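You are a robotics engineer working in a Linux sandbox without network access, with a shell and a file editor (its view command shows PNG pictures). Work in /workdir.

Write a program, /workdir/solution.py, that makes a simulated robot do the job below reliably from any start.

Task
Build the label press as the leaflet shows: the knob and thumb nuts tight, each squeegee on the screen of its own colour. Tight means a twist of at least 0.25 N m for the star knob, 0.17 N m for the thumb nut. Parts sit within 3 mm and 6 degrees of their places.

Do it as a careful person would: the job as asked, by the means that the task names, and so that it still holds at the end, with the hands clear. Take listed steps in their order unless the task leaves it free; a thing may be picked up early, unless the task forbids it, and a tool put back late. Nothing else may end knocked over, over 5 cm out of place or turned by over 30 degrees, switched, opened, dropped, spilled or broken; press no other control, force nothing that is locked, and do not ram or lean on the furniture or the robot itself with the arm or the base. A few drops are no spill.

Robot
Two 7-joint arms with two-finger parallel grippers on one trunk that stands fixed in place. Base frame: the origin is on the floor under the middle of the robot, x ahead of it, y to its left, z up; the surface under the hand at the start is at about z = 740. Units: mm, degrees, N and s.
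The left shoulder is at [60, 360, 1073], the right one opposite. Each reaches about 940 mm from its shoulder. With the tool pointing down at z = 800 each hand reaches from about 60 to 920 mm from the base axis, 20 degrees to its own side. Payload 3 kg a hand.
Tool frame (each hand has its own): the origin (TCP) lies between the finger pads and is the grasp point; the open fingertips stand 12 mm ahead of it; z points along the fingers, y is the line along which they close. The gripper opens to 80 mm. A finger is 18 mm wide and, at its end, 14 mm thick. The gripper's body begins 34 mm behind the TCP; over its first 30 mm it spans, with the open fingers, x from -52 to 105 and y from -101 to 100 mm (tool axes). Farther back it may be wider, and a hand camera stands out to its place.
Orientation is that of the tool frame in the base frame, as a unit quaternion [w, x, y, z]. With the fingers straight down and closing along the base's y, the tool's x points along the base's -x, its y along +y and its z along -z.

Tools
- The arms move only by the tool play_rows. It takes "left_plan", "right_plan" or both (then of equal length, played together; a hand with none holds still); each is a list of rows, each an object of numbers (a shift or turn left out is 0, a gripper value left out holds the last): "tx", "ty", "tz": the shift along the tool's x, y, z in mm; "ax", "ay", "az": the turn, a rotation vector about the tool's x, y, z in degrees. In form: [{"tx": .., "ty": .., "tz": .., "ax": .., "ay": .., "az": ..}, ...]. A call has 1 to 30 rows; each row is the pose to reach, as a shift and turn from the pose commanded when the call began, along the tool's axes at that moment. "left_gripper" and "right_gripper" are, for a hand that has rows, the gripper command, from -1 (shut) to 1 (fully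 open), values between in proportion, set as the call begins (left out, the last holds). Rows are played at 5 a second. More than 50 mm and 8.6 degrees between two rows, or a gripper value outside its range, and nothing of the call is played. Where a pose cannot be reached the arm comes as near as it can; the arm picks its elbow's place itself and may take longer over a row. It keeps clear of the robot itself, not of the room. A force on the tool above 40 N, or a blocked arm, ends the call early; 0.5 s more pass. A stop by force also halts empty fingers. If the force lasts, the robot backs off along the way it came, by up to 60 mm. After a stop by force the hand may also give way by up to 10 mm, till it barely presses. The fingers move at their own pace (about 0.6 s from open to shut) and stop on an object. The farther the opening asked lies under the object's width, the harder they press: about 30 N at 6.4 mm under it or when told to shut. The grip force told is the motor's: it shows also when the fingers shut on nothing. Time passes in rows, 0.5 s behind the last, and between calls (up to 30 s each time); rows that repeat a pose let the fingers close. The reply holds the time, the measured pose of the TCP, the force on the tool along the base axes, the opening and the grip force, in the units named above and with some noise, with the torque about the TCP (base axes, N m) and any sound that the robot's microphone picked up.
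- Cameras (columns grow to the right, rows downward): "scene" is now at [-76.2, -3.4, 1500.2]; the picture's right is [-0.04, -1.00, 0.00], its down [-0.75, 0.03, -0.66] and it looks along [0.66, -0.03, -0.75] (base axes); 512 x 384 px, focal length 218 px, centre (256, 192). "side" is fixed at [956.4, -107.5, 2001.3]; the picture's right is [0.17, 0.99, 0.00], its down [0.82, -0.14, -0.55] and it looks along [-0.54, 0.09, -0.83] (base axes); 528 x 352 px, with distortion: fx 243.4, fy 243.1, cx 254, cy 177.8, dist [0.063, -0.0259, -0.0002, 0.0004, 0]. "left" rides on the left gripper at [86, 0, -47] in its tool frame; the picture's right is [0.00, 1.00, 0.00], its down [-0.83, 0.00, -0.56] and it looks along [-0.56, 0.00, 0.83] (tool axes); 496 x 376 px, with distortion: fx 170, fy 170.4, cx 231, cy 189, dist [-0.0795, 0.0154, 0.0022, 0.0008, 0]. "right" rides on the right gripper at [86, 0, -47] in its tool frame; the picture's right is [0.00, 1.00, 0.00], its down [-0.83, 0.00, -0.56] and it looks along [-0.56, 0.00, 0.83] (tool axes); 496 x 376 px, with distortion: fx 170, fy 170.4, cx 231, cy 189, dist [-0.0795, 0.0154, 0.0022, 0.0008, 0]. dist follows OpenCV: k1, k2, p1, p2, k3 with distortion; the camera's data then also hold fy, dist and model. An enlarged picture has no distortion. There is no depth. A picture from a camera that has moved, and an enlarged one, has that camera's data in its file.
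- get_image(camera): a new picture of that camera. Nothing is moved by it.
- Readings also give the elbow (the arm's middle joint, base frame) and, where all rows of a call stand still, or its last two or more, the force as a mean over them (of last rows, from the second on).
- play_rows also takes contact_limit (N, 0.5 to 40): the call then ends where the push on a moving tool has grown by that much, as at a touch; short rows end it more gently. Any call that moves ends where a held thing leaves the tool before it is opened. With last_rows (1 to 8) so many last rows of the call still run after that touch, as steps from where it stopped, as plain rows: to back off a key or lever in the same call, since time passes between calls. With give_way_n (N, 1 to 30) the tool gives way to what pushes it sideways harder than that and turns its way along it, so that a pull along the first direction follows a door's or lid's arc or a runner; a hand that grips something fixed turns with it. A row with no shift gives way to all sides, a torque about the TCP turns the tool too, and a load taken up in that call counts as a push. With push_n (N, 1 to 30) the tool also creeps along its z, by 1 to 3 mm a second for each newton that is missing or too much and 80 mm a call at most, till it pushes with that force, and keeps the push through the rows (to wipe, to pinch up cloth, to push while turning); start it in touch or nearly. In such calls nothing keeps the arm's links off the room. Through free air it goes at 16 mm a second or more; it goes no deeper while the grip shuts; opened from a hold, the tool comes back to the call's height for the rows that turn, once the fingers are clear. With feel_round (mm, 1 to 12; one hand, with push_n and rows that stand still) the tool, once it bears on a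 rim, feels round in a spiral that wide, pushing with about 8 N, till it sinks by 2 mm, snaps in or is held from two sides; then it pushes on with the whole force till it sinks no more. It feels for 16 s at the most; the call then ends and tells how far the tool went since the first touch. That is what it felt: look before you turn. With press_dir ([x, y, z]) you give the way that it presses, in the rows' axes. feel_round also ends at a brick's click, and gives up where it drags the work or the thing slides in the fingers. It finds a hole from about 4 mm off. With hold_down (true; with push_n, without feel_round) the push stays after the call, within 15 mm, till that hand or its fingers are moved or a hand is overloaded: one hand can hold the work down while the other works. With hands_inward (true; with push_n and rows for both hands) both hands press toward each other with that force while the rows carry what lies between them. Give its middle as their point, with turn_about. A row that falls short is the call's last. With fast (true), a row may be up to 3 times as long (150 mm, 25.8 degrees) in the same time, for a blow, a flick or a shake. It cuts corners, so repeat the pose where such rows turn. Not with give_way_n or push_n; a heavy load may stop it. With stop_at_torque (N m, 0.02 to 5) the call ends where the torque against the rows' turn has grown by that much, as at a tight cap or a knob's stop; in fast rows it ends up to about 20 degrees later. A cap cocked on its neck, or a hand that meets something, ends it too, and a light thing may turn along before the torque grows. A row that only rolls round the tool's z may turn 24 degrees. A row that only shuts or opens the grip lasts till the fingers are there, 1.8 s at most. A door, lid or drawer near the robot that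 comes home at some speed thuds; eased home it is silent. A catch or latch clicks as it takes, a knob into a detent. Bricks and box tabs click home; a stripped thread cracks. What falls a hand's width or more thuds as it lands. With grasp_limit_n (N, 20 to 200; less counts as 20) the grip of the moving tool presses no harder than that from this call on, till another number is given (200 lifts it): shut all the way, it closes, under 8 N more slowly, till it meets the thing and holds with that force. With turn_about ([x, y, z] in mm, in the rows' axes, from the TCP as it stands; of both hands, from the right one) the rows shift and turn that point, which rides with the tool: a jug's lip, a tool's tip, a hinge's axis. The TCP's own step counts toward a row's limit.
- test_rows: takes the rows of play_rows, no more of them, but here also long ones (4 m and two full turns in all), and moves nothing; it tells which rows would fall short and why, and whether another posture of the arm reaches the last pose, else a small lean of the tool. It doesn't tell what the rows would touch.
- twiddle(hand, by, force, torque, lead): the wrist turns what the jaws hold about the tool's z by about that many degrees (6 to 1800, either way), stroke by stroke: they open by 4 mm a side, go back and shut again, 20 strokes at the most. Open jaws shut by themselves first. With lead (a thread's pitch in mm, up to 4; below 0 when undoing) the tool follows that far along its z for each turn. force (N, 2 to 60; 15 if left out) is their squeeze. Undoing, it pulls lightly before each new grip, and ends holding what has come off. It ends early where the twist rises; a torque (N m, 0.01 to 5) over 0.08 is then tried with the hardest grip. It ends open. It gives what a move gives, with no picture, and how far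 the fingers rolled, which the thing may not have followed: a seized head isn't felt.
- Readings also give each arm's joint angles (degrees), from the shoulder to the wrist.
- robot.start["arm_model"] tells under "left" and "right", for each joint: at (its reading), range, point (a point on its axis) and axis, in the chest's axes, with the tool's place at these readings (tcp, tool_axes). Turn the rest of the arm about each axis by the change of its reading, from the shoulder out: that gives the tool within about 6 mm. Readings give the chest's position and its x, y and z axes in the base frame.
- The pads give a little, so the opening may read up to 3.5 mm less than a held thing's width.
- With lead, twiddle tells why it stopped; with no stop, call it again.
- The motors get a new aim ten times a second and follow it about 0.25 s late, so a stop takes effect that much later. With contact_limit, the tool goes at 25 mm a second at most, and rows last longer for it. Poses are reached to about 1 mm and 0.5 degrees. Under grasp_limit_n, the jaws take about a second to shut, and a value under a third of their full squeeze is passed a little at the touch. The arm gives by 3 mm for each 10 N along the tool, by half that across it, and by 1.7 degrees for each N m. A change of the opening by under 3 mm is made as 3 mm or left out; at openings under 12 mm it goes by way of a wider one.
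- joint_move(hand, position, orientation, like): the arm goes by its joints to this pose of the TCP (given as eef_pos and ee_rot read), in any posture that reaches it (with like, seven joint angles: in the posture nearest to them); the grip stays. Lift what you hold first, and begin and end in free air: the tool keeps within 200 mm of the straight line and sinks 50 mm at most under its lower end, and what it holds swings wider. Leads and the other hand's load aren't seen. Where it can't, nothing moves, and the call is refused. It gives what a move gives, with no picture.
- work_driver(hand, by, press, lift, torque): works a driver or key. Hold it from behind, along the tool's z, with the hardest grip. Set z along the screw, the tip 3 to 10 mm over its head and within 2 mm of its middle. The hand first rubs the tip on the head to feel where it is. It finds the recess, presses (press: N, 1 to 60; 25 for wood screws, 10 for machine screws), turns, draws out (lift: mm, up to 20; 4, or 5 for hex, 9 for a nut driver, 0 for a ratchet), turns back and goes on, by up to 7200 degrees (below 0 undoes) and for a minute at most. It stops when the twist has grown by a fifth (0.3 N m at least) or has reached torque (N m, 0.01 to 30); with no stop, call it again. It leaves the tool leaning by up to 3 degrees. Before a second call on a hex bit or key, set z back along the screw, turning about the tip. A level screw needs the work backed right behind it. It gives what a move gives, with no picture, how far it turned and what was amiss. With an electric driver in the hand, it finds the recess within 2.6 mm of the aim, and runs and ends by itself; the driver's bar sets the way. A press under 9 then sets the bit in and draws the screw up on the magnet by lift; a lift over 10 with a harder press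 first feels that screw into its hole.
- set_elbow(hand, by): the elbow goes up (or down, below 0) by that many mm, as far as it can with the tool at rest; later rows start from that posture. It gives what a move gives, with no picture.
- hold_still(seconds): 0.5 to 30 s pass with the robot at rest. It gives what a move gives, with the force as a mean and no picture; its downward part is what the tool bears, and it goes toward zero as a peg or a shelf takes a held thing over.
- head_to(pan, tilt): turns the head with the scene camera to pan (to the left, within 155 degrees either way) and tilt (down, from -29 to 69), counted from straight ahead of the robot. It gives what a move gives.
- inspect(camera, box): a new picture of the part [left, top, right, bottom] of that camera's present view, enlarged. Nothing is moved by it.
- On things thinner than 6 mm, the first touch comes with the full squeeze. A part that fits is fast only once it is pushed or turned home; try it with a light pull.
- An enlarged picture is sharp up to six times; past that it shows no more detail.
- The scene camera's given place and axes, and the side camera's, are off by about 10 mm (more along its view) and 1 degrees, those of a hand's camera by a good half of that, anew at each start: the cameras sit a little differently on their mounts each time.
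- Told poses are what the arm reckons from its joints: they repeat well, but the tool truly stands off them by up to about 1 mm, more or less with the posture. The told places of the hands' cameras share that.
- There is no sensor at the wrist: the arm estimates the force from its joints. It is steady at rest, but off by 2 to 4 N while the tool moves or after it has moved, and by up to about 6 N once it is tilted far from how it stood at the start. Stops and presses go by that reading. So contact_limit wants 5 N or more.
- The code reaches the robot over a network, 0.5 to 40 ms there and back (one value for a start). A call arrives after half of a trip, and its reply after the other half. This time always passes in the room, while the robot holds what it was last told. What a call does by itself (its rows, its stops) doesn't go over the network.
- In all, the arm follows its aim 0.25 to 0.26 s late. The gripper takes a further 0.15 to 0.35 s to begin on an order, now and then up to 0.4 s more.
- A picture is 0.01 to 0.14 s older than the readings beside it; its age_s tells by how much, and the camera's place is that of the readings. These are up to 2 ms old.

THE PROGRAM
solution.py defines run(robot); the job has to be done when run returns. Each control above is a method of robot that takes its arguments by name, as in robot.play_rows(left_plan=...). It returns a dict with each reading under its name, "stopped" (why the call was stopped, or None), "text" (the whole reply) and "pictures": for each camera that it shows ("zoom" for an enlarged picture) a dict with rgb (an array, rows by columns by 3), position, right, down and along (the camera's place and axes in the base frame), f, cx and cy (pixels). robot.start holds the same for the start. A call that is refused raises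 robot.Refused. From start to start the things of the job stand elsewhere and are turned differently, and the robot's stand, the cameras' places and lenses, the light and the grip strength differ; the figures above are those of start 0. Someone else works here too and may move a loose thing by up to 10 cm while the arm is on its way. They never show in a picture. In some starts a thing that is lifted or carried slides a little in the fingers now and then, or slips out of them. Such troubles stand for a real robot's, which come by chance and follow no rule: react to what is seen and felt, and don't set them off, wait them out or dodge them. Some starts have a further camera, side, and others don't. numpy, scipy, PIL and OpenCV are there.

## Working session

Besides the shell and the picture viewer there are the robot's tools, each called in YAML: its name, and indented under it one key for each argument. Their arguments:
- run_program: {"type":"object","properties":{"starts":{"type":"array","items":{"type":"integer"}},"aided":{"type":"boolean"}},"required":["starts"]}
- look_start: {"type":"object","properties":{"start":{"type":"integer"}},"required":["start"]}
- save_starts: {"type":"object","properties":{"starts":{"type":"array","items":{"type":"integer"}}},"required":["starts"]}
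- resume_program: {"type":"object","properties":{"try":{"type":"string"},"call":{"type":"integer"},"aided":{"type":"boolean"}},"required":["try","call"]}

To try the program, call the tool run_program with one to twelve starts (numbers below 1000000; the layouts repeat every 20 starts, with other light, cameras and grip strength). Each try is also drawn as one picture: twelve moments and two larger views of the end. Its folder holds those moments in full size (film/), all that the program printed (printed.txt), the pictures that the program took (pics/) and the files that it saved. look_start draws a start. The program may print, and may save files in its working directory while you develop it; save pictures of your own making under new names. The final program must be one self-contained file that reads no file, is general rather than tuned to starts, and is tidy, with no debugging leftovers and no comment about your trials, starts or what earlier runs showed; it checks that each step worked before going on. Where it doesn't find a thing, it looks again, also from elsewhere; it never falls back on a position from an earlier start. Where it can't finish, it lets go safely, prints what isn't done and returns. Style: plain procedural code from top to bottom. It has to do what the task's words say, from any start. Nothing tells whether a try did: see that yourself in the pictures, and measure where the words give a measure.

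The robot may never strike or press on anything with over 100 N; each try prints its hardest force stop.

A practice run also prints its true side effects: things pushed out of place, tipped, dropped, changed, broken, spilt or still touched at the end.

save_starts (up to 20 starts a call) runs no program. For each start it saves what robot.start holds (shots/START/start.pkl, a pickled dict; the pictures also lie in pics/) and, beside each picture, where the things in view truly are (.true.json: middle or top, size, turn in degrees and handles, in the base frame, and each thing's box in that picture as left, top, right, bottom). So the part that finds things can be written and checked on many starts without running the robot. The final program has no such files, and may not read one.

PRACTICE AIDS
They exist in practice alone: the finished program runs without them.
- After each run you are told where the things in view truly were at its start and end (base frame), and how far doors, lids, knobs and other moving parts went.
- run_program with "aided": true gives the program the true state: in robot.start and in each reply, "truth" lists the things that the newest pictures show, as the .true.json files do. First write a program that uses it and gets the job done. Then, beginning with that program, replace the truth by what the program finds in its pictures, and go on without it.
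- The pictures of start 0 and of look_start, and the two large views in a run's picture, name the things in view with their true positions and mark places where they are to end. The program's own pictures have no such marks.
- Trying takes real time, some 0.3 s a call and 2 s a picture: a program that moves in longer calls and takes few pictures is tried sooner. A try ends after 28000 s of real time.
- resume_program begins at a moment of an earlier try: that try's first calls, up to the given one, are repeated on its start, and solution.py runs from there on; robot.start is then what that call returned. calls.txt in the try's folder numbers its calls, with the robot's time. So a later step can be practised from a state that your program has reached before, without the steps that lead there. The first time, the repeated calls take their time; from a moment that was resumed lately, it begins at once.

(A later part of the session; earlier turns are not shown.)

```bash
cd /workdir; cat src/p70_find.py src/p75_plan.py
```

```text
# ---------------------------------------------------------------- finding parts by colour and outline

# Colours as log(red / green) and log(blue / green), each less that of the table's wood.
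TINTS = {"wood": (0.0, 0.0), "grey": (-0.15, 0.22), "red": (0.95, 0.24), "yellow": (0.08, -0.75),
         "blue": (-0.45, 0.8), "orange": (0.46, -0.37), "green": (-0.45, 0.12), "violet": (0.0, 0.6)}
PAINT = {"base": "green", "platen": "light", "spacer": "black", "ring": "yellow", "collar": "light", "hub": "grey",
         "pin": "orange", "knob": "grey", "nut": "yellow", "leaflet": "light"}
OUTLINE_LEVEL = {"base": 9, "platen": 42, "spacer": 29, "ring": 9, "collar": 7, "hub": 7, "pin": 44, "knob": 19,
                 "nut": 15, "screen": 13, "squeegee": 36}
CELL = 1.5


def hand_mask(view):
    """Which pixels show the hand or what it holds."""
    height, width = view["image"].shape[:2]
    pixels = np.mgrid[2:width:4, 2:height:4].T
    eye = view["pose"][:3, 3]
    points = apply(view["pose"], 400 * rays_of(view, pixels.reshape(-1, 2)))
    hidden = sum(blocked(solids, apply(inv(place), points), apply(inv(place), eye), margin + 1)
                 for solids, place, margin in view["screened"])
    return cv2.resize(hidden.reshape(pixels.shape[:2]).astype(np.float32), (width, height)) > 0


def paint_map(view, name):
    """How much each pixel looks like this part's colour, from 0 to 1; NaN on the hand."""
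    paint = PAINT.get(kind_of(name), name.split()[0])
    if paint not in view:
        logs = np.log(view["image"] + 8) - state["wood"][view["hand"]]
        nearness = {tint: 1 / np.square(1e-3 + np.square(logs[..., ::2] - logs[..., 1:2] - centre).sum(2))
                    for tint, centre in TINTS.items()}
        shade = {"black": 0.3 - 1.5 * logs.mean(2), "light": 1.0 + 1.5 * logs.mean(2)}.get(paint, 1.0)
        share = nearness.get(paint, nearness["grey"]) / sum(nearness.values())
        view[paint] = np.where(hand_mask(view), np.nan, share * np.clip(shade, 0, 1)).astype(np.float32)
    return view[paint]


def level_grid(centre, reach, z):
    steps = CELL * np.arange(-int(reach / CELL), int(reach / CELL) + 1)
    x, y = np.meshgrid(centre[0] + steps, centre[1] + steps)
    return np.c_[x.ravel(), y.ravel(), np.full(x.size, z)], x.shape


def paint_at(views, name, points, shape):
    """How well the views agree that these points have the part's colour."""
    values = []
    for view in views:
        pixels = pixels_of(view, points).reshape(shape + (2,))
        values.append(np.where(inside(view, pixels, 1), sample(paint_map(view, name), pixels), np.nan))
    values = np.ma.masked_invalid(values)
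    return (values.mean(0) * (0.4 + 0.6 * np.sqrt(values.min(0)))).filled(0.0)


def outline_kernel(kind, pose, level):
    """Weights that sum the colour inside the part's outline at this level, less that in a band round it."""
    points, shape = level_grid((0, 0), RADIUS[kind] + 10, level)
    if is_fallen(pose):
        solid = blocked(painted_solids(kind), apply(inv(pose), points - 50 * UP), apply(inv(pose), 1e5 * UP), 0.0)
    else:
        points = apply(inv(pose), points)
        solid = distance_to(SOLIDS[kind], points) < 0
        for _, centre, radius, _ in (s for s in SOLIDS[kind] if s[0] == "hole" and s[3] < points[0, 2] + 3):
            solid &= norm(points[:, :2] - centre, axis=1) > radius
    solid = solid.reshape(shape).astype(np.float32)
    band = cv2.dilate(solid, cv2.getStructuringElement(cv2.MORPH_ELLIPSE, (7, 7))) - solid
    return solid / solid.sum() - band / band.sum()


def others_than(*names, margin=0.5):
    return [(SOLIDS[kind_of(name)], pose, margin) for name, pose in state["pose"].items() if name not in names]


def moving_with(name):
    """A part of the press takes the rest of the press with it."""
    return state["fitted"] if name in state["fitted"] else [name]


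def like_turns(kind):
    """The turns about z that leave the part as it was."""
    return [flat(0, 0, 0, yaw) for yaw in range(0, 360, PERIOD.get(kind, 30))]


def set_pose(name, pose, parts):
    """Notes the part's pose, turned the like way that is nearest to the last one, and moves these parts with it."""
    last = state["pose"].setdefault(name, pose)
    change = max((pose @ turn @ inv(last) for turn in like_turns(kind_of(name))), key=np.trace)
    for part in parts:
        state["pose"][part] = change @ state["pose"][part]


def rests_of(name):
    """The poses over the origin in which the part may rest, the one that it starts in first."""
    kind = kind_of(name)
    if name in state["fitted"]:
        return [flat(0, 0, TABLE_Z if kind == "base" else state["pose"][name][2, 3])]
    floors = [BOARD_Z, TABLE_Z, TABLE_Z + 13] + [TABLE_Z + 61] * ("hub" in state["fitted"])
    rests = [flat(0, 0, floor) for floor in ([BOARD_Z + HOLDER[kind]] if kind in HOLDER else floors)]
    for floor, tilt in itertools.product(floors, TILTS.get(kind, ())):
        pose = frame(rotation=turn_by([tilt, 0, 0]))
        pose = shifted(pose, -middle_of(name, pose))
        rests.append(shifted(pose, (floor - lowest_level(name, pose)) * UP))
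    return rests


def is_borne(name, pose):
    """Whether there is something for the part to rest on there."""
    foot = np.r_[middle_of(name, pose)[:2], lowest_level(name, pose)]
    return name in state["fitted"] or foot[2] < BOARD_Z + 3 or any(
        distance_to(solids, apply(inv(place), [foot])) < 6 for solids, place, _ in others_than(name))


def outline_matches(views, name, centre, reach, rest):
    """The few poses, resting so, at which the part's colour and outline fit best, with their scores."""
    kind = kind_of(name)
    level = middle_of(name, rest)[2] if is_fallen(rest) else rest[2, 3] + OUTLINE_LEVEL[kind]
    points, shape = level_grid(centre, reach + RADIUS[kind], level)
    paint = paint_at(views, name, points, shape).astype(np.float32)
    for solids, pose, _ in others_than(*moving_with(name)):
        near = norm(points[:, :2] - pose[:2, 3], axis=1) < 150
        paint.ravel()[np.flatnonzero(near)[distance_to(solids, apply(inv(pose), points[near])) < 2]] = 0
    period = 360 if 0 < tilt_of(rest) < 179 else PERIOD.get(kind, 1)
    yaws = np.arange(0, period, min(15.0, 250 / RADIUS[kind]))
    scores = np.array([cv2.filter2D(paint, -1, outline_kernel(kind, flat(0, 0, 0, yaw) @ rest, level),
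                                    borderType=cv2.BORDER_CONSTANT).ravel() for yaw in yaws])
    matches = []
    for _ in range(5):
        turn, cell = np.unravel_index(scores.argmax(), scores.shape)
        matches.append((scores[turn, cell], flat(*points[cell, :2], 0, yaws[turn]) @ rest))
        alike = np.abs(wrap(yaws - yaws[turn])) < (60 if period == 360 else 360)
        scores[np.ix_(alike, norm(points - points[cell], axis=1) < RADIUS[kind])] = -1
    return [(score, pose) for score, pose in matches if score > max(0.3, 0.75 * matches[0][0])]


def locate(views, name, centre, reach, rests, slack=0.0):
    """Searches the views for the part, up to reach from this centre. Notes its pose and tells if it was found.

    slack is how far, in mm, the part may lie higher or lower at one side than in these rests.
    """
    best, others = 0.35, others_than(*moving_with(name))
    for score, pose in [match for rest in rests for match in outline_matches(views, name, centre, reach, rest)]:
        spread = (4, 4, 0.3 + slack, 0.01 + 2 * slack, 0.01 + 2 * slack, 15 if is_fallen(pose) else 5)
        pose, support = refine(views, shown_solids(name, pose), pose, spread, others, frame(middle_of(name, pose)), 4.0)
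        if score ** 0.5 * support > best and is_borne(name, pose):
            best = score ** 0.5 * support
            set_pose(name, flat(*pose[:3, 3], yaw_of(pose)) if tilt_of(pose) < 3 else pose, moving_with(name))
    return best > 0.35


def look_down(hand, target, yaw, points, slants=(6, 15, 25, 35, 45)):
    """A picture from above the target, with the hand turned to this yaw or as near to it as it can."""
    for turn, slant in itertools.product((0, 30, -30, 70, -70), slants):
        pose = viewpoint(hand, target, (TRAVEL_Z + 47 - target[2]) / np.cos(np.radians(slant)), yaw + turn, slant)
        pose[2, 3] = TRAVEL_Z
        if free_to_turn(hand, pose):
            break
    travel(hand, pose)
    return photograph(hand, points)


def look_closer(hand, name):
    """Looks from three sides how the part lies, and tells if it is there."""
    middle = middle_of(name, state["pose"][name])
    views = [look_down(hand, middle, yaw * SIDE[hand], ring_round(middle, RADIUS[kind_of(name)] + 35), (25, 35, 15, 45))
             for yaw in (-100, -10, 70)]
    return locate(views, name, middle, 25, rests_of(name), 2.0)


def search(hand, name, centre):
    """Looks for the part round this place, then farther off, each time from two sides."""
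    for offset in ((0, 0), (-130, 0), (0, 150), (0, -150), (110, 0)):
        spot, views = np.r_[centre[:2] + offset, BOARD_Z], []
        for yaw in (0, -85 * SIDE[hand]):
            pose = viewpoint(hand, spot, 290, yaw, 20)
            if free_to_turn(hand, pose):
                travel(hand, pose)
                views.append(photograph(hand, ring_round(spot, 180)))
        if views and locate(views, name, spot, 170, rests_of(name)) and (name in state["fitted"] or look_closer(hand, name)):
            return
    raise Trouble(f"the {name} was not found")


def find_press(hand):
    """Finds the press anew by the last large part that was put on it."""
    mark = [name for name in state["fitted"] if RADIUS[kind_of(name)] > 80][-1]
    search(hand, mark, state["pose"][mark][:3, 3])


def locate_leaflet(views):
    """Finds the foot of the standing leaflet, the longest straight edge of white, so that the hands keep off it."""
    points, shape = level_grid((800, 0), 480, TABLE_Z + 2)
    white = cv2.erode(paint_at(views, "leaflet", points, shape).astype(np.float32), np.ones((3, 9))) > 0.3
    fronts = points[np.flatnonzero(white & ~np.roll(white, 1, axis=1))] - (4 * CELL, 0, 0)
    fronts, best = fronts[fronts[:, 0] > 700], []
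    for yaw in np.arange(-30, 30, 0.5):
        local = fronts @ turn_z(yaw)
        counts, ends = np.histogram(local[:, 0], np.arange(500, 1200, 2.0))
        line = local[np.abs(local[:, 0] - ends[counts.argmax()] - 1) < 4]
        if len(line) > max(len(best), 100):
            best, middle = line, np.percentile(line, (1, 99), axis=0).mean(0)
            state["pose"]["leaflet"] = flat(*(turn_z(yaw) @ middle)[:2], TABLE_Z, yaw)


# ---------------------------------------------------------------- choosing grips

@functools.lru_cache
def hand_points(opening):
    """Points all over the front of the hand, with its camera."""
    pieces = []
    for _, low, high, _ in [s for s in hand_solids(opening) if s[0] == "box"] + [box(55, 110, -18, 18, -75, -44)]:
        low = np.maximum(low, (-200, -200, -75))
        axes = [np.linspace(a, b, int((b - a) / step) + 2) for a, b, step in zip(low, high, (4, 4, 10))]
        pieces.append(np.stack(np.meshgrid(*axes), -1).reshape(-1, 3))
    return np.vstack(pieces)


def awkwardness(hand, tool, opening, things):
    """Grows as the hand comes near these things or the end of its reach; endless if the pose can't be used."""
    if not within_reach(hand, tool):
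        return np.inf
    points, gaps = apply(tool, hand_points(opening)), [99.0]
    for name, pose in things.items():
        kind, local = kind_of(name), apply(inv(pose), points)
        near = (norm(local[:, :2], axis=1) < RADIUS[kind] + 15) & (local[:, 2] < HEIGHT[kind] + 15)
        if near.any():
            gaps.append(distance_to(SOLIDS[kind], local[near]).min())
    if min(gaps) < 0.3:
        return np.inf
    strain = (twist_of(hand, tool) / 190) ** 4 + np.exp((stretch_of(hand, tool) - 720) / 25)
    return np.exp(-np.array(gaps) / 4).sum() + strain


def free_to_turn(hand, tool):
    """Whether the hand reaches this pose and can turn round there without touching the leaflet."""
    leaflet = state["pose"].get("leaflet", flat(1e4, 0, 0))
    return within_reach(hand, tool) and distance_to(SOLIDS["leaflet"], apply(inv(leaflet) @ tool, [(0, 0, -45)])) > 108


def view_is_barred(hand, tool, name):
    """Whether another part would stand between the camera and the fingers."""
    eye = (tool @ state["mount"][hand])[:3, 3]
    return any(blocked(solids, apply(inv(pose), [tool[:3, 3]]), apply(inv(pose), eye), 4.0)[0]
               for solids, pose, _ in others_than(name))


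def seat_of(name):
    return state["pose"][PLAN[name][1]] @ PLAN[name][2]


def jaws_for(width):
    return min(80.0, width + 10.0)


def best_turn(hand, name, grip, width):
    """Of the like ways to seat the part, the one that suits the hand best: its awkwardness and turn."""
    options = []
    for turn in like_turns(kind_of(name)):
        seat = seat_of(name) @ turn @ flat(0, 0, SLIDE.get(name, 0))
        options.append((awkwardness(hand, seat @ grip, jaws_for(width), {**state["pose"], name: seat}), turn))
    return min(options, key=lambda option: option[0])


def plain_grips(ways):
    """The tool's poses on the part for these ways to hold it, each with the width there and a cost by its rank."""
    return [(pointing_down(point, yaw), width, 2.0 * (rank > 0))
            for rank, (point, width, yaws) in enumerate(ways) for yaw in yaws]


def leaning_grips(name):
    """Grips with the hand leaning, the jaws closing level and all of it just clear of what the part lies on."""
    pose, grips = state["pose"][name], []
    floor = min(BOARD_Z, lowest_level(name, pose))
    for (grip, width, _), lean in itertools.product(plain_grips(GRIPS[kind_of(name)]), range(-180, 180, 8)):
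        tool = pose @ grip @ frame(rotation=turn_by([0, lean, 0]))
        if tool[2, 2] < -0.55 and abs(tool[2, 1]) < 0.25:
            rise = max(0.0, floor + 1 - apply(tool, hand_points(width))[:, 2].min())
            if rise < 10:
                grips.append((inv(pose) @ shifted(tool, rise * UP), width, rise / 10))
    return grips


def tilt_left(grip):
    """How far from upright the part held so must be let go, the hand leaning as far as a table allows."""
    return min(tilt_of(pointing_down((0, 0, 0), 0, lean) @ inv(grip)) for lean in range(-25, 50, 5))


def choose_grip(hand, name, grips, cost_after):
    """Of these grips the one that suits both taking the part and what comes after, or None if there is no room.

    A grip counts as worse for each time that it has been tried on this part.
    """
    best, choice = np.inf, None
    for grip, width, cost in grips:
        tool = state["pose"][name] @ grip
        cost += awkwardness(hand, tool, jaws_for(width), state["pose"]) + 3 * view_is_barred(hand, tool, name)
        cost += sum(np.trace(tried[:3, :3].T @ tool[:3, :3]) > 2.9 for tried in state["tried"]) / 2
        if cost < best and cost + cost_after(grip, width) < best:
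            best, choice = cost + cost_after(grip, width), (grip, width)
    return choice


def free_spot(name):
    """Of the places that parts as large have left on the board, the one with the most room round it."""
    def room(spot):
        return min(distance_to(solids, apply(inv(pose), [spot, spot + 55 * UP])).min() for solids, pose, _ in others_than(name))

    spots = [home for part, home in state["home"].items() if PLAN[part][0] == PLAN[name][0]
             and RADIUS[kind_of(part)] >= RADIUS[kind_of(name)] and part in state["fitted"] + [name]]
    return max(spots, key=room)


def pose_to_set_down(hand, name):
    """The tool's pose that has the held part on a free spot, as nearly upright as can be."""
    spot, opening, options = free_spot(name), jaws_for(state["width"]), []
    for yaw, lean in itertools.product(ANY_TURN, range(-30, 55, 5)):
        tool = pointing_down((0, 0, 0), yaw, lean)
        part = tool @ state["in hand"]
        lowest = lowest_level(name, part)
        fall = max(0.0, lowest + 1 - apply(tool, hand_points(opening))[:, 2].min())
        tool = shifted(tool, spot - middle_of(name, part) * (1, 1, 0) + (fall - lowest) * UP)
        options.append((awkwardness(hand, tool, opening, state["pose"]) + tilt_of(part) / 10 + fall / 4, tool))
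    cost, tool = min(options, key=lambda option: option[0])
    if cost == np.inf:
        raise Trouble(f"there is no room to set the {name} down")
    return tool
```

```bash
cd /workdir; cat src/p80_handle.py src/p90_run.py
```

```text
# ---------------------------------------------------------------- measuring and taking

def outline_of(name, pose, border=6.0):
    """Points round the posed part that a picture of it should take in."""
    points = edges_of(SOLIDS[kind_of(name)], np.array([1.0, 1.0, 1e4]), 12.0)[0]
    points = np.vstack([points, points * (1, 1, 0)])
    return apply(pose, points + border * unit(points - points.mean(0)))


def measure(views, name, reach, shifts=((0, 0, 0),)):
    """Measures the part where it is thought to be, or shifted from there so. Gives the share of its edges met."""
    spread = (reach, reach, 0.3 if len(views) == 1 else 1.5, 0.05, 0.05, reach)
    starts = [shifted(state["pose"][name], shift) for shift in shifts]
    trials = [refine(views, shown_solids(name, pose), pose, spread, others_than(name), frame(middle_of(name, pose)), reach)
              for pose in starts]
    pose, support = max(trials, key=lambda trial: trial[1])
    if support > 0.45:
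        set_pose(name, pose, moving_with(name) if name in ("base", "hub") else [name])
    return support


def reach_for(hand, name, grip, width):
    """Takes the open jaws down round the part, checking from two sides where it is."""
    pose, state["width"] = state["pose"][name], width
    set_jaws(hand, jaws_for(width))
    above = look_down(hand, apply(pose, grip[:3, 3] * (1, 1, 0.5)), heading_of(pose @ grip), outline_of(name, pose, 12))
    if measure([above], name, 3.0) < 0.45:
        raise Trouble(f"the {name} is not where it was")
    hover = (HEIGHT[kind_of(name)] - grip[2, 3] + (42 if is_fallen(pose) else 22)) * UP
    travel(hand, shifted(state["pose"][name] @ grip, hover))
    close = photograph(hand, outline_of(name, state["pose"][name], 9))
    sight = unit((state["pose"][name] - above["pose"])[:3, 3])
    measure([above, close], name, 2.0, np.outer((0, -4.5, 4.5, -9, 9), sight))
    if UNSEEN < measure([close], name, 1.0) < 0.45:
        raise Trouble(f"the {name} is not where it was")
    goal = state["pose"][name] @ grip
    move_exactly(hand, shifted(goal, hover))
    if not lower(hand, goal[2, 3], 3.0) and miss_of(hand, goal)[0] > 3:
        raise Trouble(f"something is in the way at the {name}")


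def shut_on(hand, name):
    if abs(set_jaws(hand, 0) - state["width"] + 1) > 4:
        raise Trouble(f"the {name} is not between the jaws")


def note_hold(hand, name):
    """Looks where the part lies in the shut jaws."""
    last = state["pose"][name]
    view = photograph(hand, outline_of(name, last))
    pose, support = refine([view], shown_solids(name, last), last, (0.3, 2, 0.3, 0.1, 0.1, 3), others_than(name),
                           flat(*view["tool"][:3, 3], heading_of(view["tool"])))
    state["in hand"] = inv(view["tool"]) @ (pose if support > 0.4 else last)


def holding(hand):
    return bool(state["held"]) and reading(hand, "gripper_width") > state["width"] - 5


def lift(hand, name):
    note_hold(hand, name)
    state.update(held=name, taken_at=tool_of(hand))
    del state["pose"][name]
    move(hand, shifted(tool_of(hand), 30 * UP), 8.0)
    rise(hand)


def is_on_thread(name):
    pose = inv(seat_of(name)) @ state["pose"][name]
    return (kind_of(name) in THREADED and norm(pose[:2, 3]) < 2.5 and abs(pose[2, 3]) < ENGAGED[kind_of(name)]
            and not is_fallen(pose))


def take(hand, name):
    """Grips the part and lifts it, unless it is on its thread already. Notes if it must first be set down anew."""
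    kind, pose = kind_of(name), state["pose"][name]
    on_thread = is_on_thread(name)

    def fitting(grip, width):
        return best_turn(hand, name, grip, width)[0]

    ways = GRIPS[kind][on_thread and kind == "nut":]
    choice = None if is_fallen(pose) else choose_grip(hand, name, plain_grips(ways), fitting)
    if not choice and kind in HOLDER:
        choice = choose_grip(hand, name, leaning_grips(name), fitting)
    state["to set down"] = not choice
    if not choice and kind not in HOLDER and not on_thread:
        choice = choose_grip(hand, name, leaning_grips(name), lambda grip, _: tilt_left(grip) / 10)
    if not choice:
        raise Trouble(f"there is no room to grip the {name}")
    state["tried"].append(pose @ choice[0])
    reach_for(hand, name, *choice)
    shut_on(hand, name)
    if not on_thread:
        lift(hand, name)


def let_go(hand):
    set_jaws(hand, jaws_for(state["width"]))
    state["held"] = None
    move(hand, shifted(tool_of(hand), 25 * UP), 6.0)
    rise(hand)


def set_down(hand, tool):
    """Lowers the held part till it touches, with the tool at this pose."""
    name = state["held"]
    above = shifted(tool, (ENTRY[kind_of(name)] + 15) * UP)
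    travel(hand, above)
    move_exactly(hand, above)
    lower(hand, tool[2, 3] - 1, 2.0)
    state["held"], state["pose"][name] = None, tool @ state["in hand"]


# ---------------------------------------------------------------- fitting

def entry_of(name):
    """The place where the part meets its pins or its hole."""
    return apply(seat_of(name), (0, 46 * (kind_of(name) == "screen"), 0.7 * ENTRY[kind_of(name)]))


def measure_carrier(hand, name, yaw):
    """Measures, from above the seat, the part that carries this one. Returns the picture."""
    carrier = PLAN[name][1]
    for again in (False, True):
        if again:
            find_press(hand)
        view = look_down(hand, entry_of(name), yaw, ring_round(entry_of(name), 70))
        if measure([view], carrier, 3.0, [(0, 0, 0), *ring_round(0, 6.0)[::2]]) > 0.45:
            return view
    raise Trouble(f"the {carrier} is not where it was")


def line_up(hand, name):
    """Brings the held part just over its seat. Returns the tool's level with the part seated."""
    turn = best_turn(hand, name, inv(state["in hand"]), state["width"])[1]

    def seated():
        return seat_of(name) @ turn @ inv(state["in hand"])

    above = measure_carrier(hand, name, heading_of(seated()))
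    hover = (ENTRY[kind_of(name)] + 14) * UP
    travel(hand, shifted(seated(), hover))
    measure([above, photograph(hand, ring_round(entry_of(name), 50))], PLAN[name][1], 1.5)
    move_exactly(hand, shifted(seated(), hover))
    return seated()[2, 3]


def pose_on_seat(hand, name):
    """Looks for the part on or just over its seat. Gives its pose on the seat, or None."""
    kind, seat = kind_of(name), seat_of(name)
    view = photograph(hand, outline_of(name, seat, 12))
    view["screened"] = view["screened"][:1]
    yaws = {"knob": (0, 20, 40), "hub": (0, -4, 4)}.get(kind, (0,))
    trials = [refine([view], SOLIDS[kind], seat @ flat(0, 0, z, yaw), (0.6, 0.6, 2, 2, 2, 2 * len(yaws)), others_than(name))
              for z in np.arange(0, min(ENTRY[kind], 20) + 2, 3.5) for yaw in yaws]
    pose, support = max(trials, key=lambda trial: trial[1])
    return inv(seat) @ pose if support > PROOF.get(kind, 0.55) else None


def is_engaged(hand, name, level):
    """Whether the part has gone on far enough; it may have sunk in the fingers, so a high stop gets a look."""
    if not holding(hand):
        raise Trouble(f"the {name} slipped")
    if tool_of(hand)[2, 3] - level < ENGAGED[kind_of(name)]:
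        return True
    pose = pose_on_seat(hand, name)
    return pose is not None and pose[2, 3] < ENGAGED[kind_of(name)]


def insert(hand, name):
    """Lowers the held part on to its seat, and feels for the way in if it stops short."""
    level = line_up(hand, name)
    lower(hand, level + SLIDE.get(name, -1.5), 1.5)
    if not is_engaged(hand, name, level):
        act("play_rows", **{hand + "_plan": [{"tz": 0.0}] * 2}, push_n=8, feel_round=3,
            press_dir=(-tool_of(hand)[2, :3]).tolist())
        settle()
        if not is_engaged(hand, name, level):
            raise Trouble(f"the {name} did not go on")
    state["held"], state["pose"][name] = None, seat_of(name)


def centre_jaws(hand, name, height):
    goal = pointing_down(apply(seat_of(name), (0, 0, height)), heading_of(tool_of(hand)))
    if miss_of(hand, goal)[0] > 0.9 or miss_of(hand, goal)[1] > 0.7:
        move_exactly(hand, goal)


def twiddle_knob(hand, by, force, torque):
    """Tells if the twist reached the torque."""
    stopped = act("twiddle", hand=hand, by=by, force=force, torque=torque, lead=1.25)["stopped"]
    if stopped and "torque" not in stopped:
        raise Trouble(f"turning the knob, {stopped}")
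    return bool(stopped)


def tighten_knob(hand):
    """Screws the knob down till the twist rises, then gives it a harder turn with the deepest grip."""
    tight = twiddle_knob(hand, 360, 15, 0.34)
    for _ in range(7):
        if not tight:
            centre_jaws(hand, "knob", 17.5)
            tight = twiddle_knob(hand, 720, 15, 0.34)
    if not tight:
        raise Trouble("the knob does not get tight")
    for _ in range(2):
        centre_jaws(hand, "knob", 15.3)
        if twiddle_knob(hand, 90, 60, 0.52):
            break


def tighten_nut(hand, name):
    """Screws the nut down stroke by stroke, till the pads have slipped on it in two strokes running.

    The jaws open only a little, since the knob is close by. The twist shows as the torque's fall when they open.
    """
    twists = [0.0]
    for _ in range(18):
        roll(hand, twist_of(hand, tool_of(hand)) + 120, 1.0)
        torque = reading(hand, "torque")[2]
        if set_jaws(hand, state["width"] + 7) < state["width"] + 4:
            raise Trouble("the jaws did not open")
        twists.append(torque - reading(hand, "torque")[2])
        if min(twists[-2:]) > 0.1:
            return
        roll(hand, twist_of(hand, tool_of(hand)) - 120, -1.0)
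        centre_jaws(hand, name, 19.0)
        shut_on(hand, name)
    raise Trouble(f"the {name} does not get tight")


def put_on(hand, name, anew):
    """One go at the part; with anew, a part that is still held is first put back. Tells if it was put on."""
    if not state["held"]:
        take(hand, name)
    elif anew:
        set_down(hand, state["taken_at"])
        return False
    if state["to set down"]:
        set_down(hand, pose_to_set_down(hand, name))
        return False
    if state["held"]:
        insert(hand, name)
    if name == "knob":
        tighten_knob(hand)
    elif kind_of(name) == "nut":
        tighten_nut(hand, name)
    return True


def check_seated(hand, name, spot):
    """Tells if the part, last known at this spot, is on its seat. If it isn't, finds out where it is."""
    yaw, found = heading_of(tool_of(hand)), None
    for turn in (0, 60, -60) if norm((spot - seat_of(name)[:3, 3])[:2]) < 90 else ():
        state["pose"][name] = seat_of(name)
        if turn:
            measure_carrier(hand, name, yaw + turn)
        pose = pose_on_seat(hand, name)
        if pose is not None:
            if pose[2, 3] < 2.3 and (name != "hub" or abs(yaw_of(pose)) < 4):
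                state["pose"][name] = seat_of(name)
                return True
            found = seat_of(name) @ flat(*pose[:3, 3], yaw_of(pose))
    if found is None:
        search(hand, name, spot)
    else:
        state["pose"][name] = found
    return False


def fit(name):
    """Puts the part on and checks it, and takes it up again wherever it ends if that did not work."""
    hand, loose, may_be_done = PLAN[name][0], False, False
    state["tried"] = []
    for attempt in range(15):
        try:
            if not loose:
                may_be_done = False
                may_be_done = put_on(hand, name, attempt % 3 == 2)
            spot = state["pose"].setdefault(name, frame(tool_of(hand)[:3, 3]))[:3, 3]
            let_go(hand)
            if check_seated(hand, name, spot) and may_be_done:
                state["fitted"].append(name)
                return
            loose = False
        except Trouble as trouble:
            print(f"{name}: {trouble}")
            act("hold_still", seconds=2.0)
            loose = not holding(hand)
            may_be_done |= name not in state["pose"] and kind_of(name) not in THREADED
    raise Trouble(f"the {name} could not be fitted")


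# ---------------------------------------------------------------- the job

def find_parts(hand):
    views = calibrate(hand)
    names = [name for name in PLAN if PLAN[name][0] == hand]
    for name in sorted(names, key=lambda name: -RADIUS[kind_of(name)]):
        if not locate(views, name, tray_middle(hand), 220, rests_of(name)[:1]):
            search(hand, name, tray_middle(hand))
        state["home"][name] = np.r_[state["pose"][name][:2, 3], BOARD_Z]
    park(hand)
    return views


def slide_base(handle, goal):
    """Hooks the open jaws over the base's peg or post and draws it to this place."""
    pull = (goal - apply(state["pose"]["base"], handle)) * (1, 1, 0)
    yaw = np.degrees(np.arctan2(pull[1], pull[0])) - yaw_of(state["pose"]["base"])
    choice = choose_grip("right", "base", plain_grips([(handle, 22, (yaw + 90, yaw - 90))]), lambda *_: 0.0)
    if not choice:
        raise Trouble("there is no room to take hold of the base")
    try:
        reach_for("right", "base", *choice)
        pull = (goal - tool_of("right")[:3, 3]) * (1, 1, 0)
        move("right", shifted(tool_of("right"), pull + 8 * unit(pull)), 5.0)
        move("right", shifted(tool_of("right"), -7 * unit(pull)), 3.0)
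    except Trouble as trouble:
        print("base:", trouble)
    let_go("right")


def draw_base_near():
    """Slides the base to where both hands reach all round the press and no screen will hang over the squeegees."""
    search("right", "base", np.array([620.0, 0.0]))
    yaw = yaw_of(state["pose"]["base"])
    rack = min(state["pose"][f"{colour} squeegee"][1, 3] for colour in COLOURS)
    goal = flat(575, min(10, rack - 203), TABLE_Z, np.clip(-78, yaw - 25, yaw + 25)) @ flat(0, -POST[1], 0)
    for _ in range(8):
        astray = [handle for handle in BASE_HANDLES
                  if norm((apply(goal, handle) - apply(state["pose"]["base"], handle))[:2]) > 6]
        if not astray:
            break
        slide_base(astray[0], apply(goal, astray[0]))
        search("right", "base", goal[:3, 3])


def prepare():
    park("left")
    locate_leaflet(find_parts("right") + find_parts("left"))
    draw_base_near()


def build():
    for name, (hand, _, _) in PLAN.items():
        other = "left" if hand == "right" else "right"
        if tool_of(other)[2, 3] < 1000:
            park(other)
        fit(name)


def clear_hands():
    """Puts a part that is still held back where it was taken, and parks both hands."""
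    if state["held"]:
        hand = PLAN[state["held"]][0]
        set_down(hand, state["taken_at"])
        let_go(hand)
    for hand in SIDE:
        park(hand)


def run(robot):
    state.update(robot=robot, readings=robot.start, settled=True, mount={}, wide={}, wood={}, pose={}, home={},
                 fitted=["base"], tried=[], held=None, width=70.0)
    state["start tool"] = {hand: tool_of(hand) for hand in SIDE}
    for steps in ((prepare, build), (clear_hands,)):
        try:
            for step in steps:
                step()
        except Trouble as trouble:
            print("Stopped:", trouble)
    missing = [name for name in PLAN if name not in state["fitted"]]
    print("Not done: " + ", ".join(missing) if missing else "The label press is built.")
```

```bash
cd /workdir; cat dev/mk.sh dev/wrap.py dev/offset.py dev/drops.py
```

```text
#!/bin/bash
# usage: mk.sh [stop_at] [resume_state] [extra file]
cd /workdir
cat src/p*.py dev/wrap.py > solution.py
echo "STOP_AT = '$1'" >> solution.py
echo "RESUME = '$2'" >> solution.py
[ -n "$3" ] && cat $3 >> solution.py
python3 -m py_compile solution.py && echo built


# ======================= development wrapper =======================
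import pickle as _pk, time as _tm, traceback as _tb, os as _os, builtins as _bi
np.set_printoptions(suppress=True, linewidth=200, precision=2)
_log = open("log.txt", "w", buffering=1)
_D = {"calls": 0, "pics": 0, "truth": {}}
def _fmt(a):
    if isinstance(a, np.ndarray) and a.shape == (4, 4):
        return "<" + " ".join(f"{v:.2f}" for v in a[:3, 3]) + " | " + " ".join(f"{v:.2f}" for v in Rotation.from_matrix(a[:3, :3]).as_rotvec(degrees=True)) + ">"
    if isinstance(a, (float, np.floating)): return f"{a:.2f}"
    if isinstance(a, (list, tuple)) and len(a) and isinstance(a[0], float): return str(np.round(a, 2))
    return str(a)
def note(*a):
    _bi.print(f"[{_D['calls']}|{state['readings'].get('clock', 0):.0f}]", *map(_fmt, a), file=_log)
def print(*a):
    note("PRINT", *a)
    if str(a[0])[:7] in ("Stopped", "Not don", "The lab"): _bi.print(*[str(x)[:150] for x in a])
def _tail(r): return [l for l in r["text"].split("head pan")[-1].splitlines()[1:] if l.strip()]
_act = act
def act(name, **k):
    try:
        r = _act(name, **k)
    except Exception as e:
        note("REFUSED", name, e); raise
    _D["calls"] += 1
    h = k.get("hand") or ("left" if "left_plan" in k else "right")
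    if name == "twiddle":
        seat = seat_of(_D["part"])[:3, 3] if _D.get("part") in PLAN else 0
        note("twiddle", k["by"], k.get("force"), k.get("torque"), _tail(r), tool_of(h)[:3, 3] - seat, round(heading_of(tool_of(h))), reading(h, "gripper_width"), reading(h, "torque")[2])
    elif "push_n" in k: note("FEEL", _tail(r), r["stopped"], tool_of(h), reading(h, "wrist_force"))
    elif name == "joint_move": note("  swing", h)
    elif r.get("stopped"):
        note("  stopped", name, r["stopped"][:90], tool_of(h)[:3, 3], *([] if "contact_limit" in k else [reading(h, "wrist_force"), reading(h, "joint angles"), r["stopped"][90:]]))
    snd = [l for l in r["text"].splitlines() if "heard" in l.lower() or "sound" in l.lower()]
    if snd: note("  SOUND", snd)
    if r.get("truth"): _D["truth"] = r["truth"]
    if "zoom" in r.get("pictures", {}): _D["rgb"] = r["pictures"]["zoom"]["rgb"]
    return r
_photograph = photograph
_os.makedirs("v", exist_ok=True)
def photograph(hand, points):
    v = _photograph(hand, points)
    _D["pics"] += 1; v["id"] = _D["pics"]; v["rgb"] = _D["rgb"]; v["truth"] = _D["truth"]
    n = state.get("held") or _D.get("part") or "base"
    if n and _D["truth"]:
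        c = [t for t in _D["truth"] if all(w in t["name"] for w in (["nut"] if "nut" in n else n.split()))]
        if c:
            t = min(c, key=lambda t: norm(np.array(t["centre"]) - v["tool"][:3, 3]))
            note("   true", v["id"], t["name"], t["centre"], t["yaw"], "tilt", t["tilt"], "in tool", apply(inv(v["tool"]), t["centre"]), "held" if state.get("held") else "")
    _pk.dump(dict({k: x for k, x in v.items() if k not in ("image", "rgb")}, png=cv2.imencode(".png", v["rgb"])[1], part=_D.get("part"), state={k: x for k, x in state.items() if k not in ("robot", "readings", "wide")}), open(f"v/{v['id']}.pkl", "wb"))
    return v
_refine = refine
_fits = open("fits.pkl", "wb")
def _record(views, solids, pose, spread, others, axes, reach, p, s):
    kind = next((k for k, x in SOLIDS.items() if x[-1] is solids[-1]), "?")
    ax = pose if axes is None else axes
    note("   fit", kind, [v["id"] for v in views], f"sup {s:.2f}", "d", inv(ax) @ p @ inv(pose) @ ax, "at", p[:3, 3], round(yaw_of(p), 1), "tilt", round(np.degrees(np.arccos(min(1, p[2, 2])))))
    _pk.dump(dict(kind=kind, ids=[v["id"] for v in views], start=pose, pose=p, support=s, spread=spread, axes=axes, reach=reach, solids=solids, others=others, screened=[v["screened"] for v in views], poses=[v["pose"] for v in views]), _fits); _fits.flush()
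def refine(views, solids, pose, spread, others=(), axes=None, reach=2.0):
    p, s = _refine(views, solids, pose, spread, others, axes, reach)
    a = (views, solids, pose, spread, others, axes, reach, p, s)
    if "many" in _D: _D["many"].append(a)
    else: _record(*a)
    return p, s
def _quiet(f):
    def g(*a):
        _D["many"] = []
        try: r = f(*a)
        finally: M = _D.pop("many")
        for m in sorted(M, key=lambda m: m[-1])[-(2 if f.__name__ == "locate" else 1):]: _record(*m)
        if f.__name__ == "pose_on_seat": note("height", a[1], "sup", max(m[-1] for m in M), r)
        elif f.__name__ == "locate": note("locate", a[1], r, state["pose"].get(a[1]))
        return r
    return g
pose_on_seat = _quiet(pose_on_seat); locate = _quiet(locate); measure = _quiet(measure)
_is_engaged = is_engaged
def is_engaged(hand, name, level):
    note("engaged?", name, tool_of(hand)[2, 3] - level, reading(hand, "wrist_force"))
    return _is_engaged(hand, name, level)
_roll, _set_jaws = roll, set_jaws
def roll(hand, degrees, sink):
    _roll(hand, degrees, sink)
    if sink > 0: _D["roll"] = (round(degrees), tool_of(hand)[:3, 3] - seat_of(_D["part"])[:3, 3], reading(hand, "torque")[2], reading(hand, "wrist_force"), reading(hand, "finger_force"))
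def set_jaws(hand, opening):
    w = _set_jaws(hand, opening)
    if "roll" in _D:
        d, p, t, f, g = _D.pop("roll"); note("  roll", d, "twist", t - reading(hand, "torque")[2], "grip", g, "at", p, "F", f - np.array(reading(hand, "wrist_force")))
    return w
_slide_base = slide_base
def slide_base(handle, goal):
    note("SLIDE", handle[1], (goal - apply(state["pose"]["base"], handle))[:2]); _slide_base(handle, goal)
def _save(tag):
    note("== state", tag)
    _pk.dump({k: x for k, x in state.items() if k not in ("robot", "readings")}, open(f"state_{_D['calls']}.pkl", "wb"))
_fit = fit
def fit(name):
    if name in state["fitted"]: return
    _save(name)
    if name == STOP_AT: raise Trouble("dev stop")
    _D["part"] = name
    return _fit(name)
_prepare = prepare
def prepare():
    if RESUME:
        state.update(_pk.load(open(RESUME, "rb"))); _D["calls"] = int(RESUME.split("_")[-1][:-4]); state["settled"] = False
    else:
        _prepare()
_run = run
def run(robot):
    t = _tm.process_time()
    _D["seed"] = int(abs(sum(robot.start["left_eef_pos"]) * 10))
    try:
        _run(robot)
    except Exception:
        note(_tb.format_exc()); _bi.print(_tb.format_exc()[-600:])
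    note("end; cpu", _tm.process_time() - t, "pics", _D["pics"])
_line_up = line_up
_seen = set()
def line_up(hand, name):
    level = _line_up(hand, name)
    if _D["seed"] % 3 == 1 and name not in _seen:
        _seen.add(name)
        rng = np.random.default_rng(_D["seed"] + len(_seen)); a = rng.uniform(0, 6.28)
        d, yaw = rng.uniform(1.5, 2.5) * np.array([np.cos(a), np.sin(a), 0]), 0
        if "screen" in name and rng.random() < 0.6: d, yaw = 0 * d, rng.choice([-2.5, 2.5])
        T = tool_of(hand); note("OFFSET", name, d, yaw)
        move_exactly(hand, frame(T[:3, 3] + d, turn_z(yaw) @ T[:3, :3]))
    return level
def draw_base_near(): search("right", "base", np.array([620.0, 0.0]))
def build():
    rng = np.random.default_rng(_D["seed"]); out = []
    for name in ["platen", "pin", "knob", "spacer", "red nut", "black nut", "red squeegee", "blue squeegee", "yellow squeegee", "black squeegee"]:
        hand, kind = PLAN[name][0], kind_of(name); _D["part"] = name
        if hand == "left" and tool_of("right")[2, 3] < 1000: park("right")
        try:
            point, width, yaws = GRIPS[kind][0]
            P = state["pose"][name]
            grip = min((pointing_down(point, y) for y in yaws), key=lambda g: awkwardness(hand, P @ g, jaws_for(width), state["pose"]))
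            state["width"] = width; set_jaws(hand, jaws_for(width))
            if not (reach_for(hand, name, grip) and shut_jaws(hand)): let_go(hand); continue
            home = state["pose"].pop(name); T = tool_of(hand)
            up = shifted(T, (rng.uniform(32, 45) + 12 * (kind not in ("pin", "squeegee"))) * UP); move(hand, up, 10)
            lean = 0 if kind in ("pin", "squeegee") else rng.uniform(35, 55)
            move(hand, shifted(up, np.r_[rng.uniform(-2.5, 2.5, 2), 0]) @ frame((0, 0, 0), turn_by([0, -lean, 0])), 10)
            set_jaws(hand, 80); rise(hand); act("hold_still", seconds=2)
            spot, far = np.r_[home[:2, 3], BOARD_Z], []
            for yaw in (0, -85 * SIDE[hand]):
                pose = viewpoint(hand, spot, 290, yaw, 20)
                if free_to_turn(hand, pose):
                    travel(hand, pose); far.append(photograph(hand, ring_round(spot, 180)))
            c = [t for v in far for t in v["truth"] if all(w in t["name"] for w in (["nut"] if "nut" in name else name.split()))]
            c = min(c, key=lambda t: norm(np.array(t["centre"]) - spot) - 3 * t["tilt"]) if c else None
            at = np.array(c["centre"]) if c else spot
            near = [look_down(hand, at, yaw, ring_round(at, 45), (25, 35, 15, 45)) for yaw in (-95 * SIDE[hand], 0, 70 * SIDE[hand])]
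            note("DROP", name, round(lean), c and (np.array(c["centre"]) - spot, c["tilt"], c["yaw"]), [v["id"] for v in far + near])
            out.append(dict(name=name, home=home, truth=c, far=[v["id"] for v in far], near=[v["id"] for v in near]))
            _pk.dump(out, open("drops.pkl", "wb"))
        except Trouble as t:
            note("trouble", name, t); let_go(hand)
```

```bash
cd /workdir; cat dev/f1.py; cat dev/multi.py; nproc; free -g | head -2; du -sh runs; df -h /workdir | tail -1
```

```text
_n=__name__;__name__='x';exec(open('/workdir/dev/show.py').read());__name__=_n
import time
ims=[]
_r=refine
for run in sorted(glob.glob('/workdir/runs/022_*')):
    for d in pickle.load(open(run+'/drops.pkl','rb')):
        n=d['name']
        if d['truth'] and d['truth']['tilt']<5 and n in('blue squeegee','yellow squeegee','black squeegee'): continue
        far=[view_of(run,i) for i in d['far']]; near=[view_of(run,i) for i in d['near']]
        state.update(far[0]['state']); t=time.time()
        ok=locate(far,n,d['home'][:3,3],170,rests_of(n)); t1=time.time()-t
        if not ok: print(run[-2:],n,'far miss'); continue
        p0=state['pose'][n]; L=[]
        def refine(*a):
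            p,s=_r(*a); L.append((round(tilt_of(a[2])),round(s,2))); return p,s
        ok=locate(near,n,middle_of(n,p0),25,rests_of(n),2.0); p=state['pose'][n]; refine=_r
        c=apply(p,(0,0,HEIGHT[kind_of(n)]/2))
        print(run[-2:],n,'far',round(tilt_of(p0)),'near',ok,round(tilt_of(p)),'true',d['truth'] and (d['truth']['tilt'],(c-d['truth']['centre']).round(0)),round(lowest_level(n,p)),{k:max(s for t,s in L if t==k) for k,_ in L},f'{t1:.0f}s {time.time()-t:.0f}s')
        if tilt_of(p)>3 or tilt_of(p0)>3:
            v=near[0]; im=v['rgb'].copy(); draw(v,SOLIDS[kind_of(n)],p,1.5,[],1,im,(255,0,255)); ims.append(cv2.resize(im,None,fx=.6,fy=.6,interpolation=cv2.INTER_AREA))
sheet(ims,5)
# usage: multi.py scale cols run:id[r] ...
_n=__name__;__name__='x';exec(open('/workdir/dev/show.py').read());__name__=_n
k=float(sys.argv[1]);cols=int(sys.argv[2]);ims=[]
for a in sys.argv[3:]:
    r,a=a.split(':');run=rundir(r);F=fits_of(run);i=int(a.rstrip('r'));v=view_of(run,i)
    im=cv2.resize(v['rgb'],None,fx=k,fy=k,interpolation=cv2.INTER_AREA if k<1 else cv2.INTER_CUBIC)
    last={f['kind']:f for f in F if i in f['ids']}
    for f,c in zip(last.values() if a[-1]!='r' else [],[(255,0,255),(0,255,0),(0,255,255),(255,255,0)]*5):
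        j=f['ids'].index(i);w=dict(v,screened=f['screened'][j],pose=f['poses'][j])
        draw(w,f['solids'],f['pose'],max(0.7,7/scale_of(w,f['pose'][:3,3])),f['others'],k,im,c)
    cv2.putText(im,r.split('start')[-1]+':'+str(i),(5,20),0,0.6,(255,255,0),2);ims.append(im)
sheet(ims,cols)
2
               total        used        free      shared  buff/cache   available
Mem:               3           0           3           0           0           3
4.9G	runs
/dev/vda        252G  6.3G   75G   8% /
```

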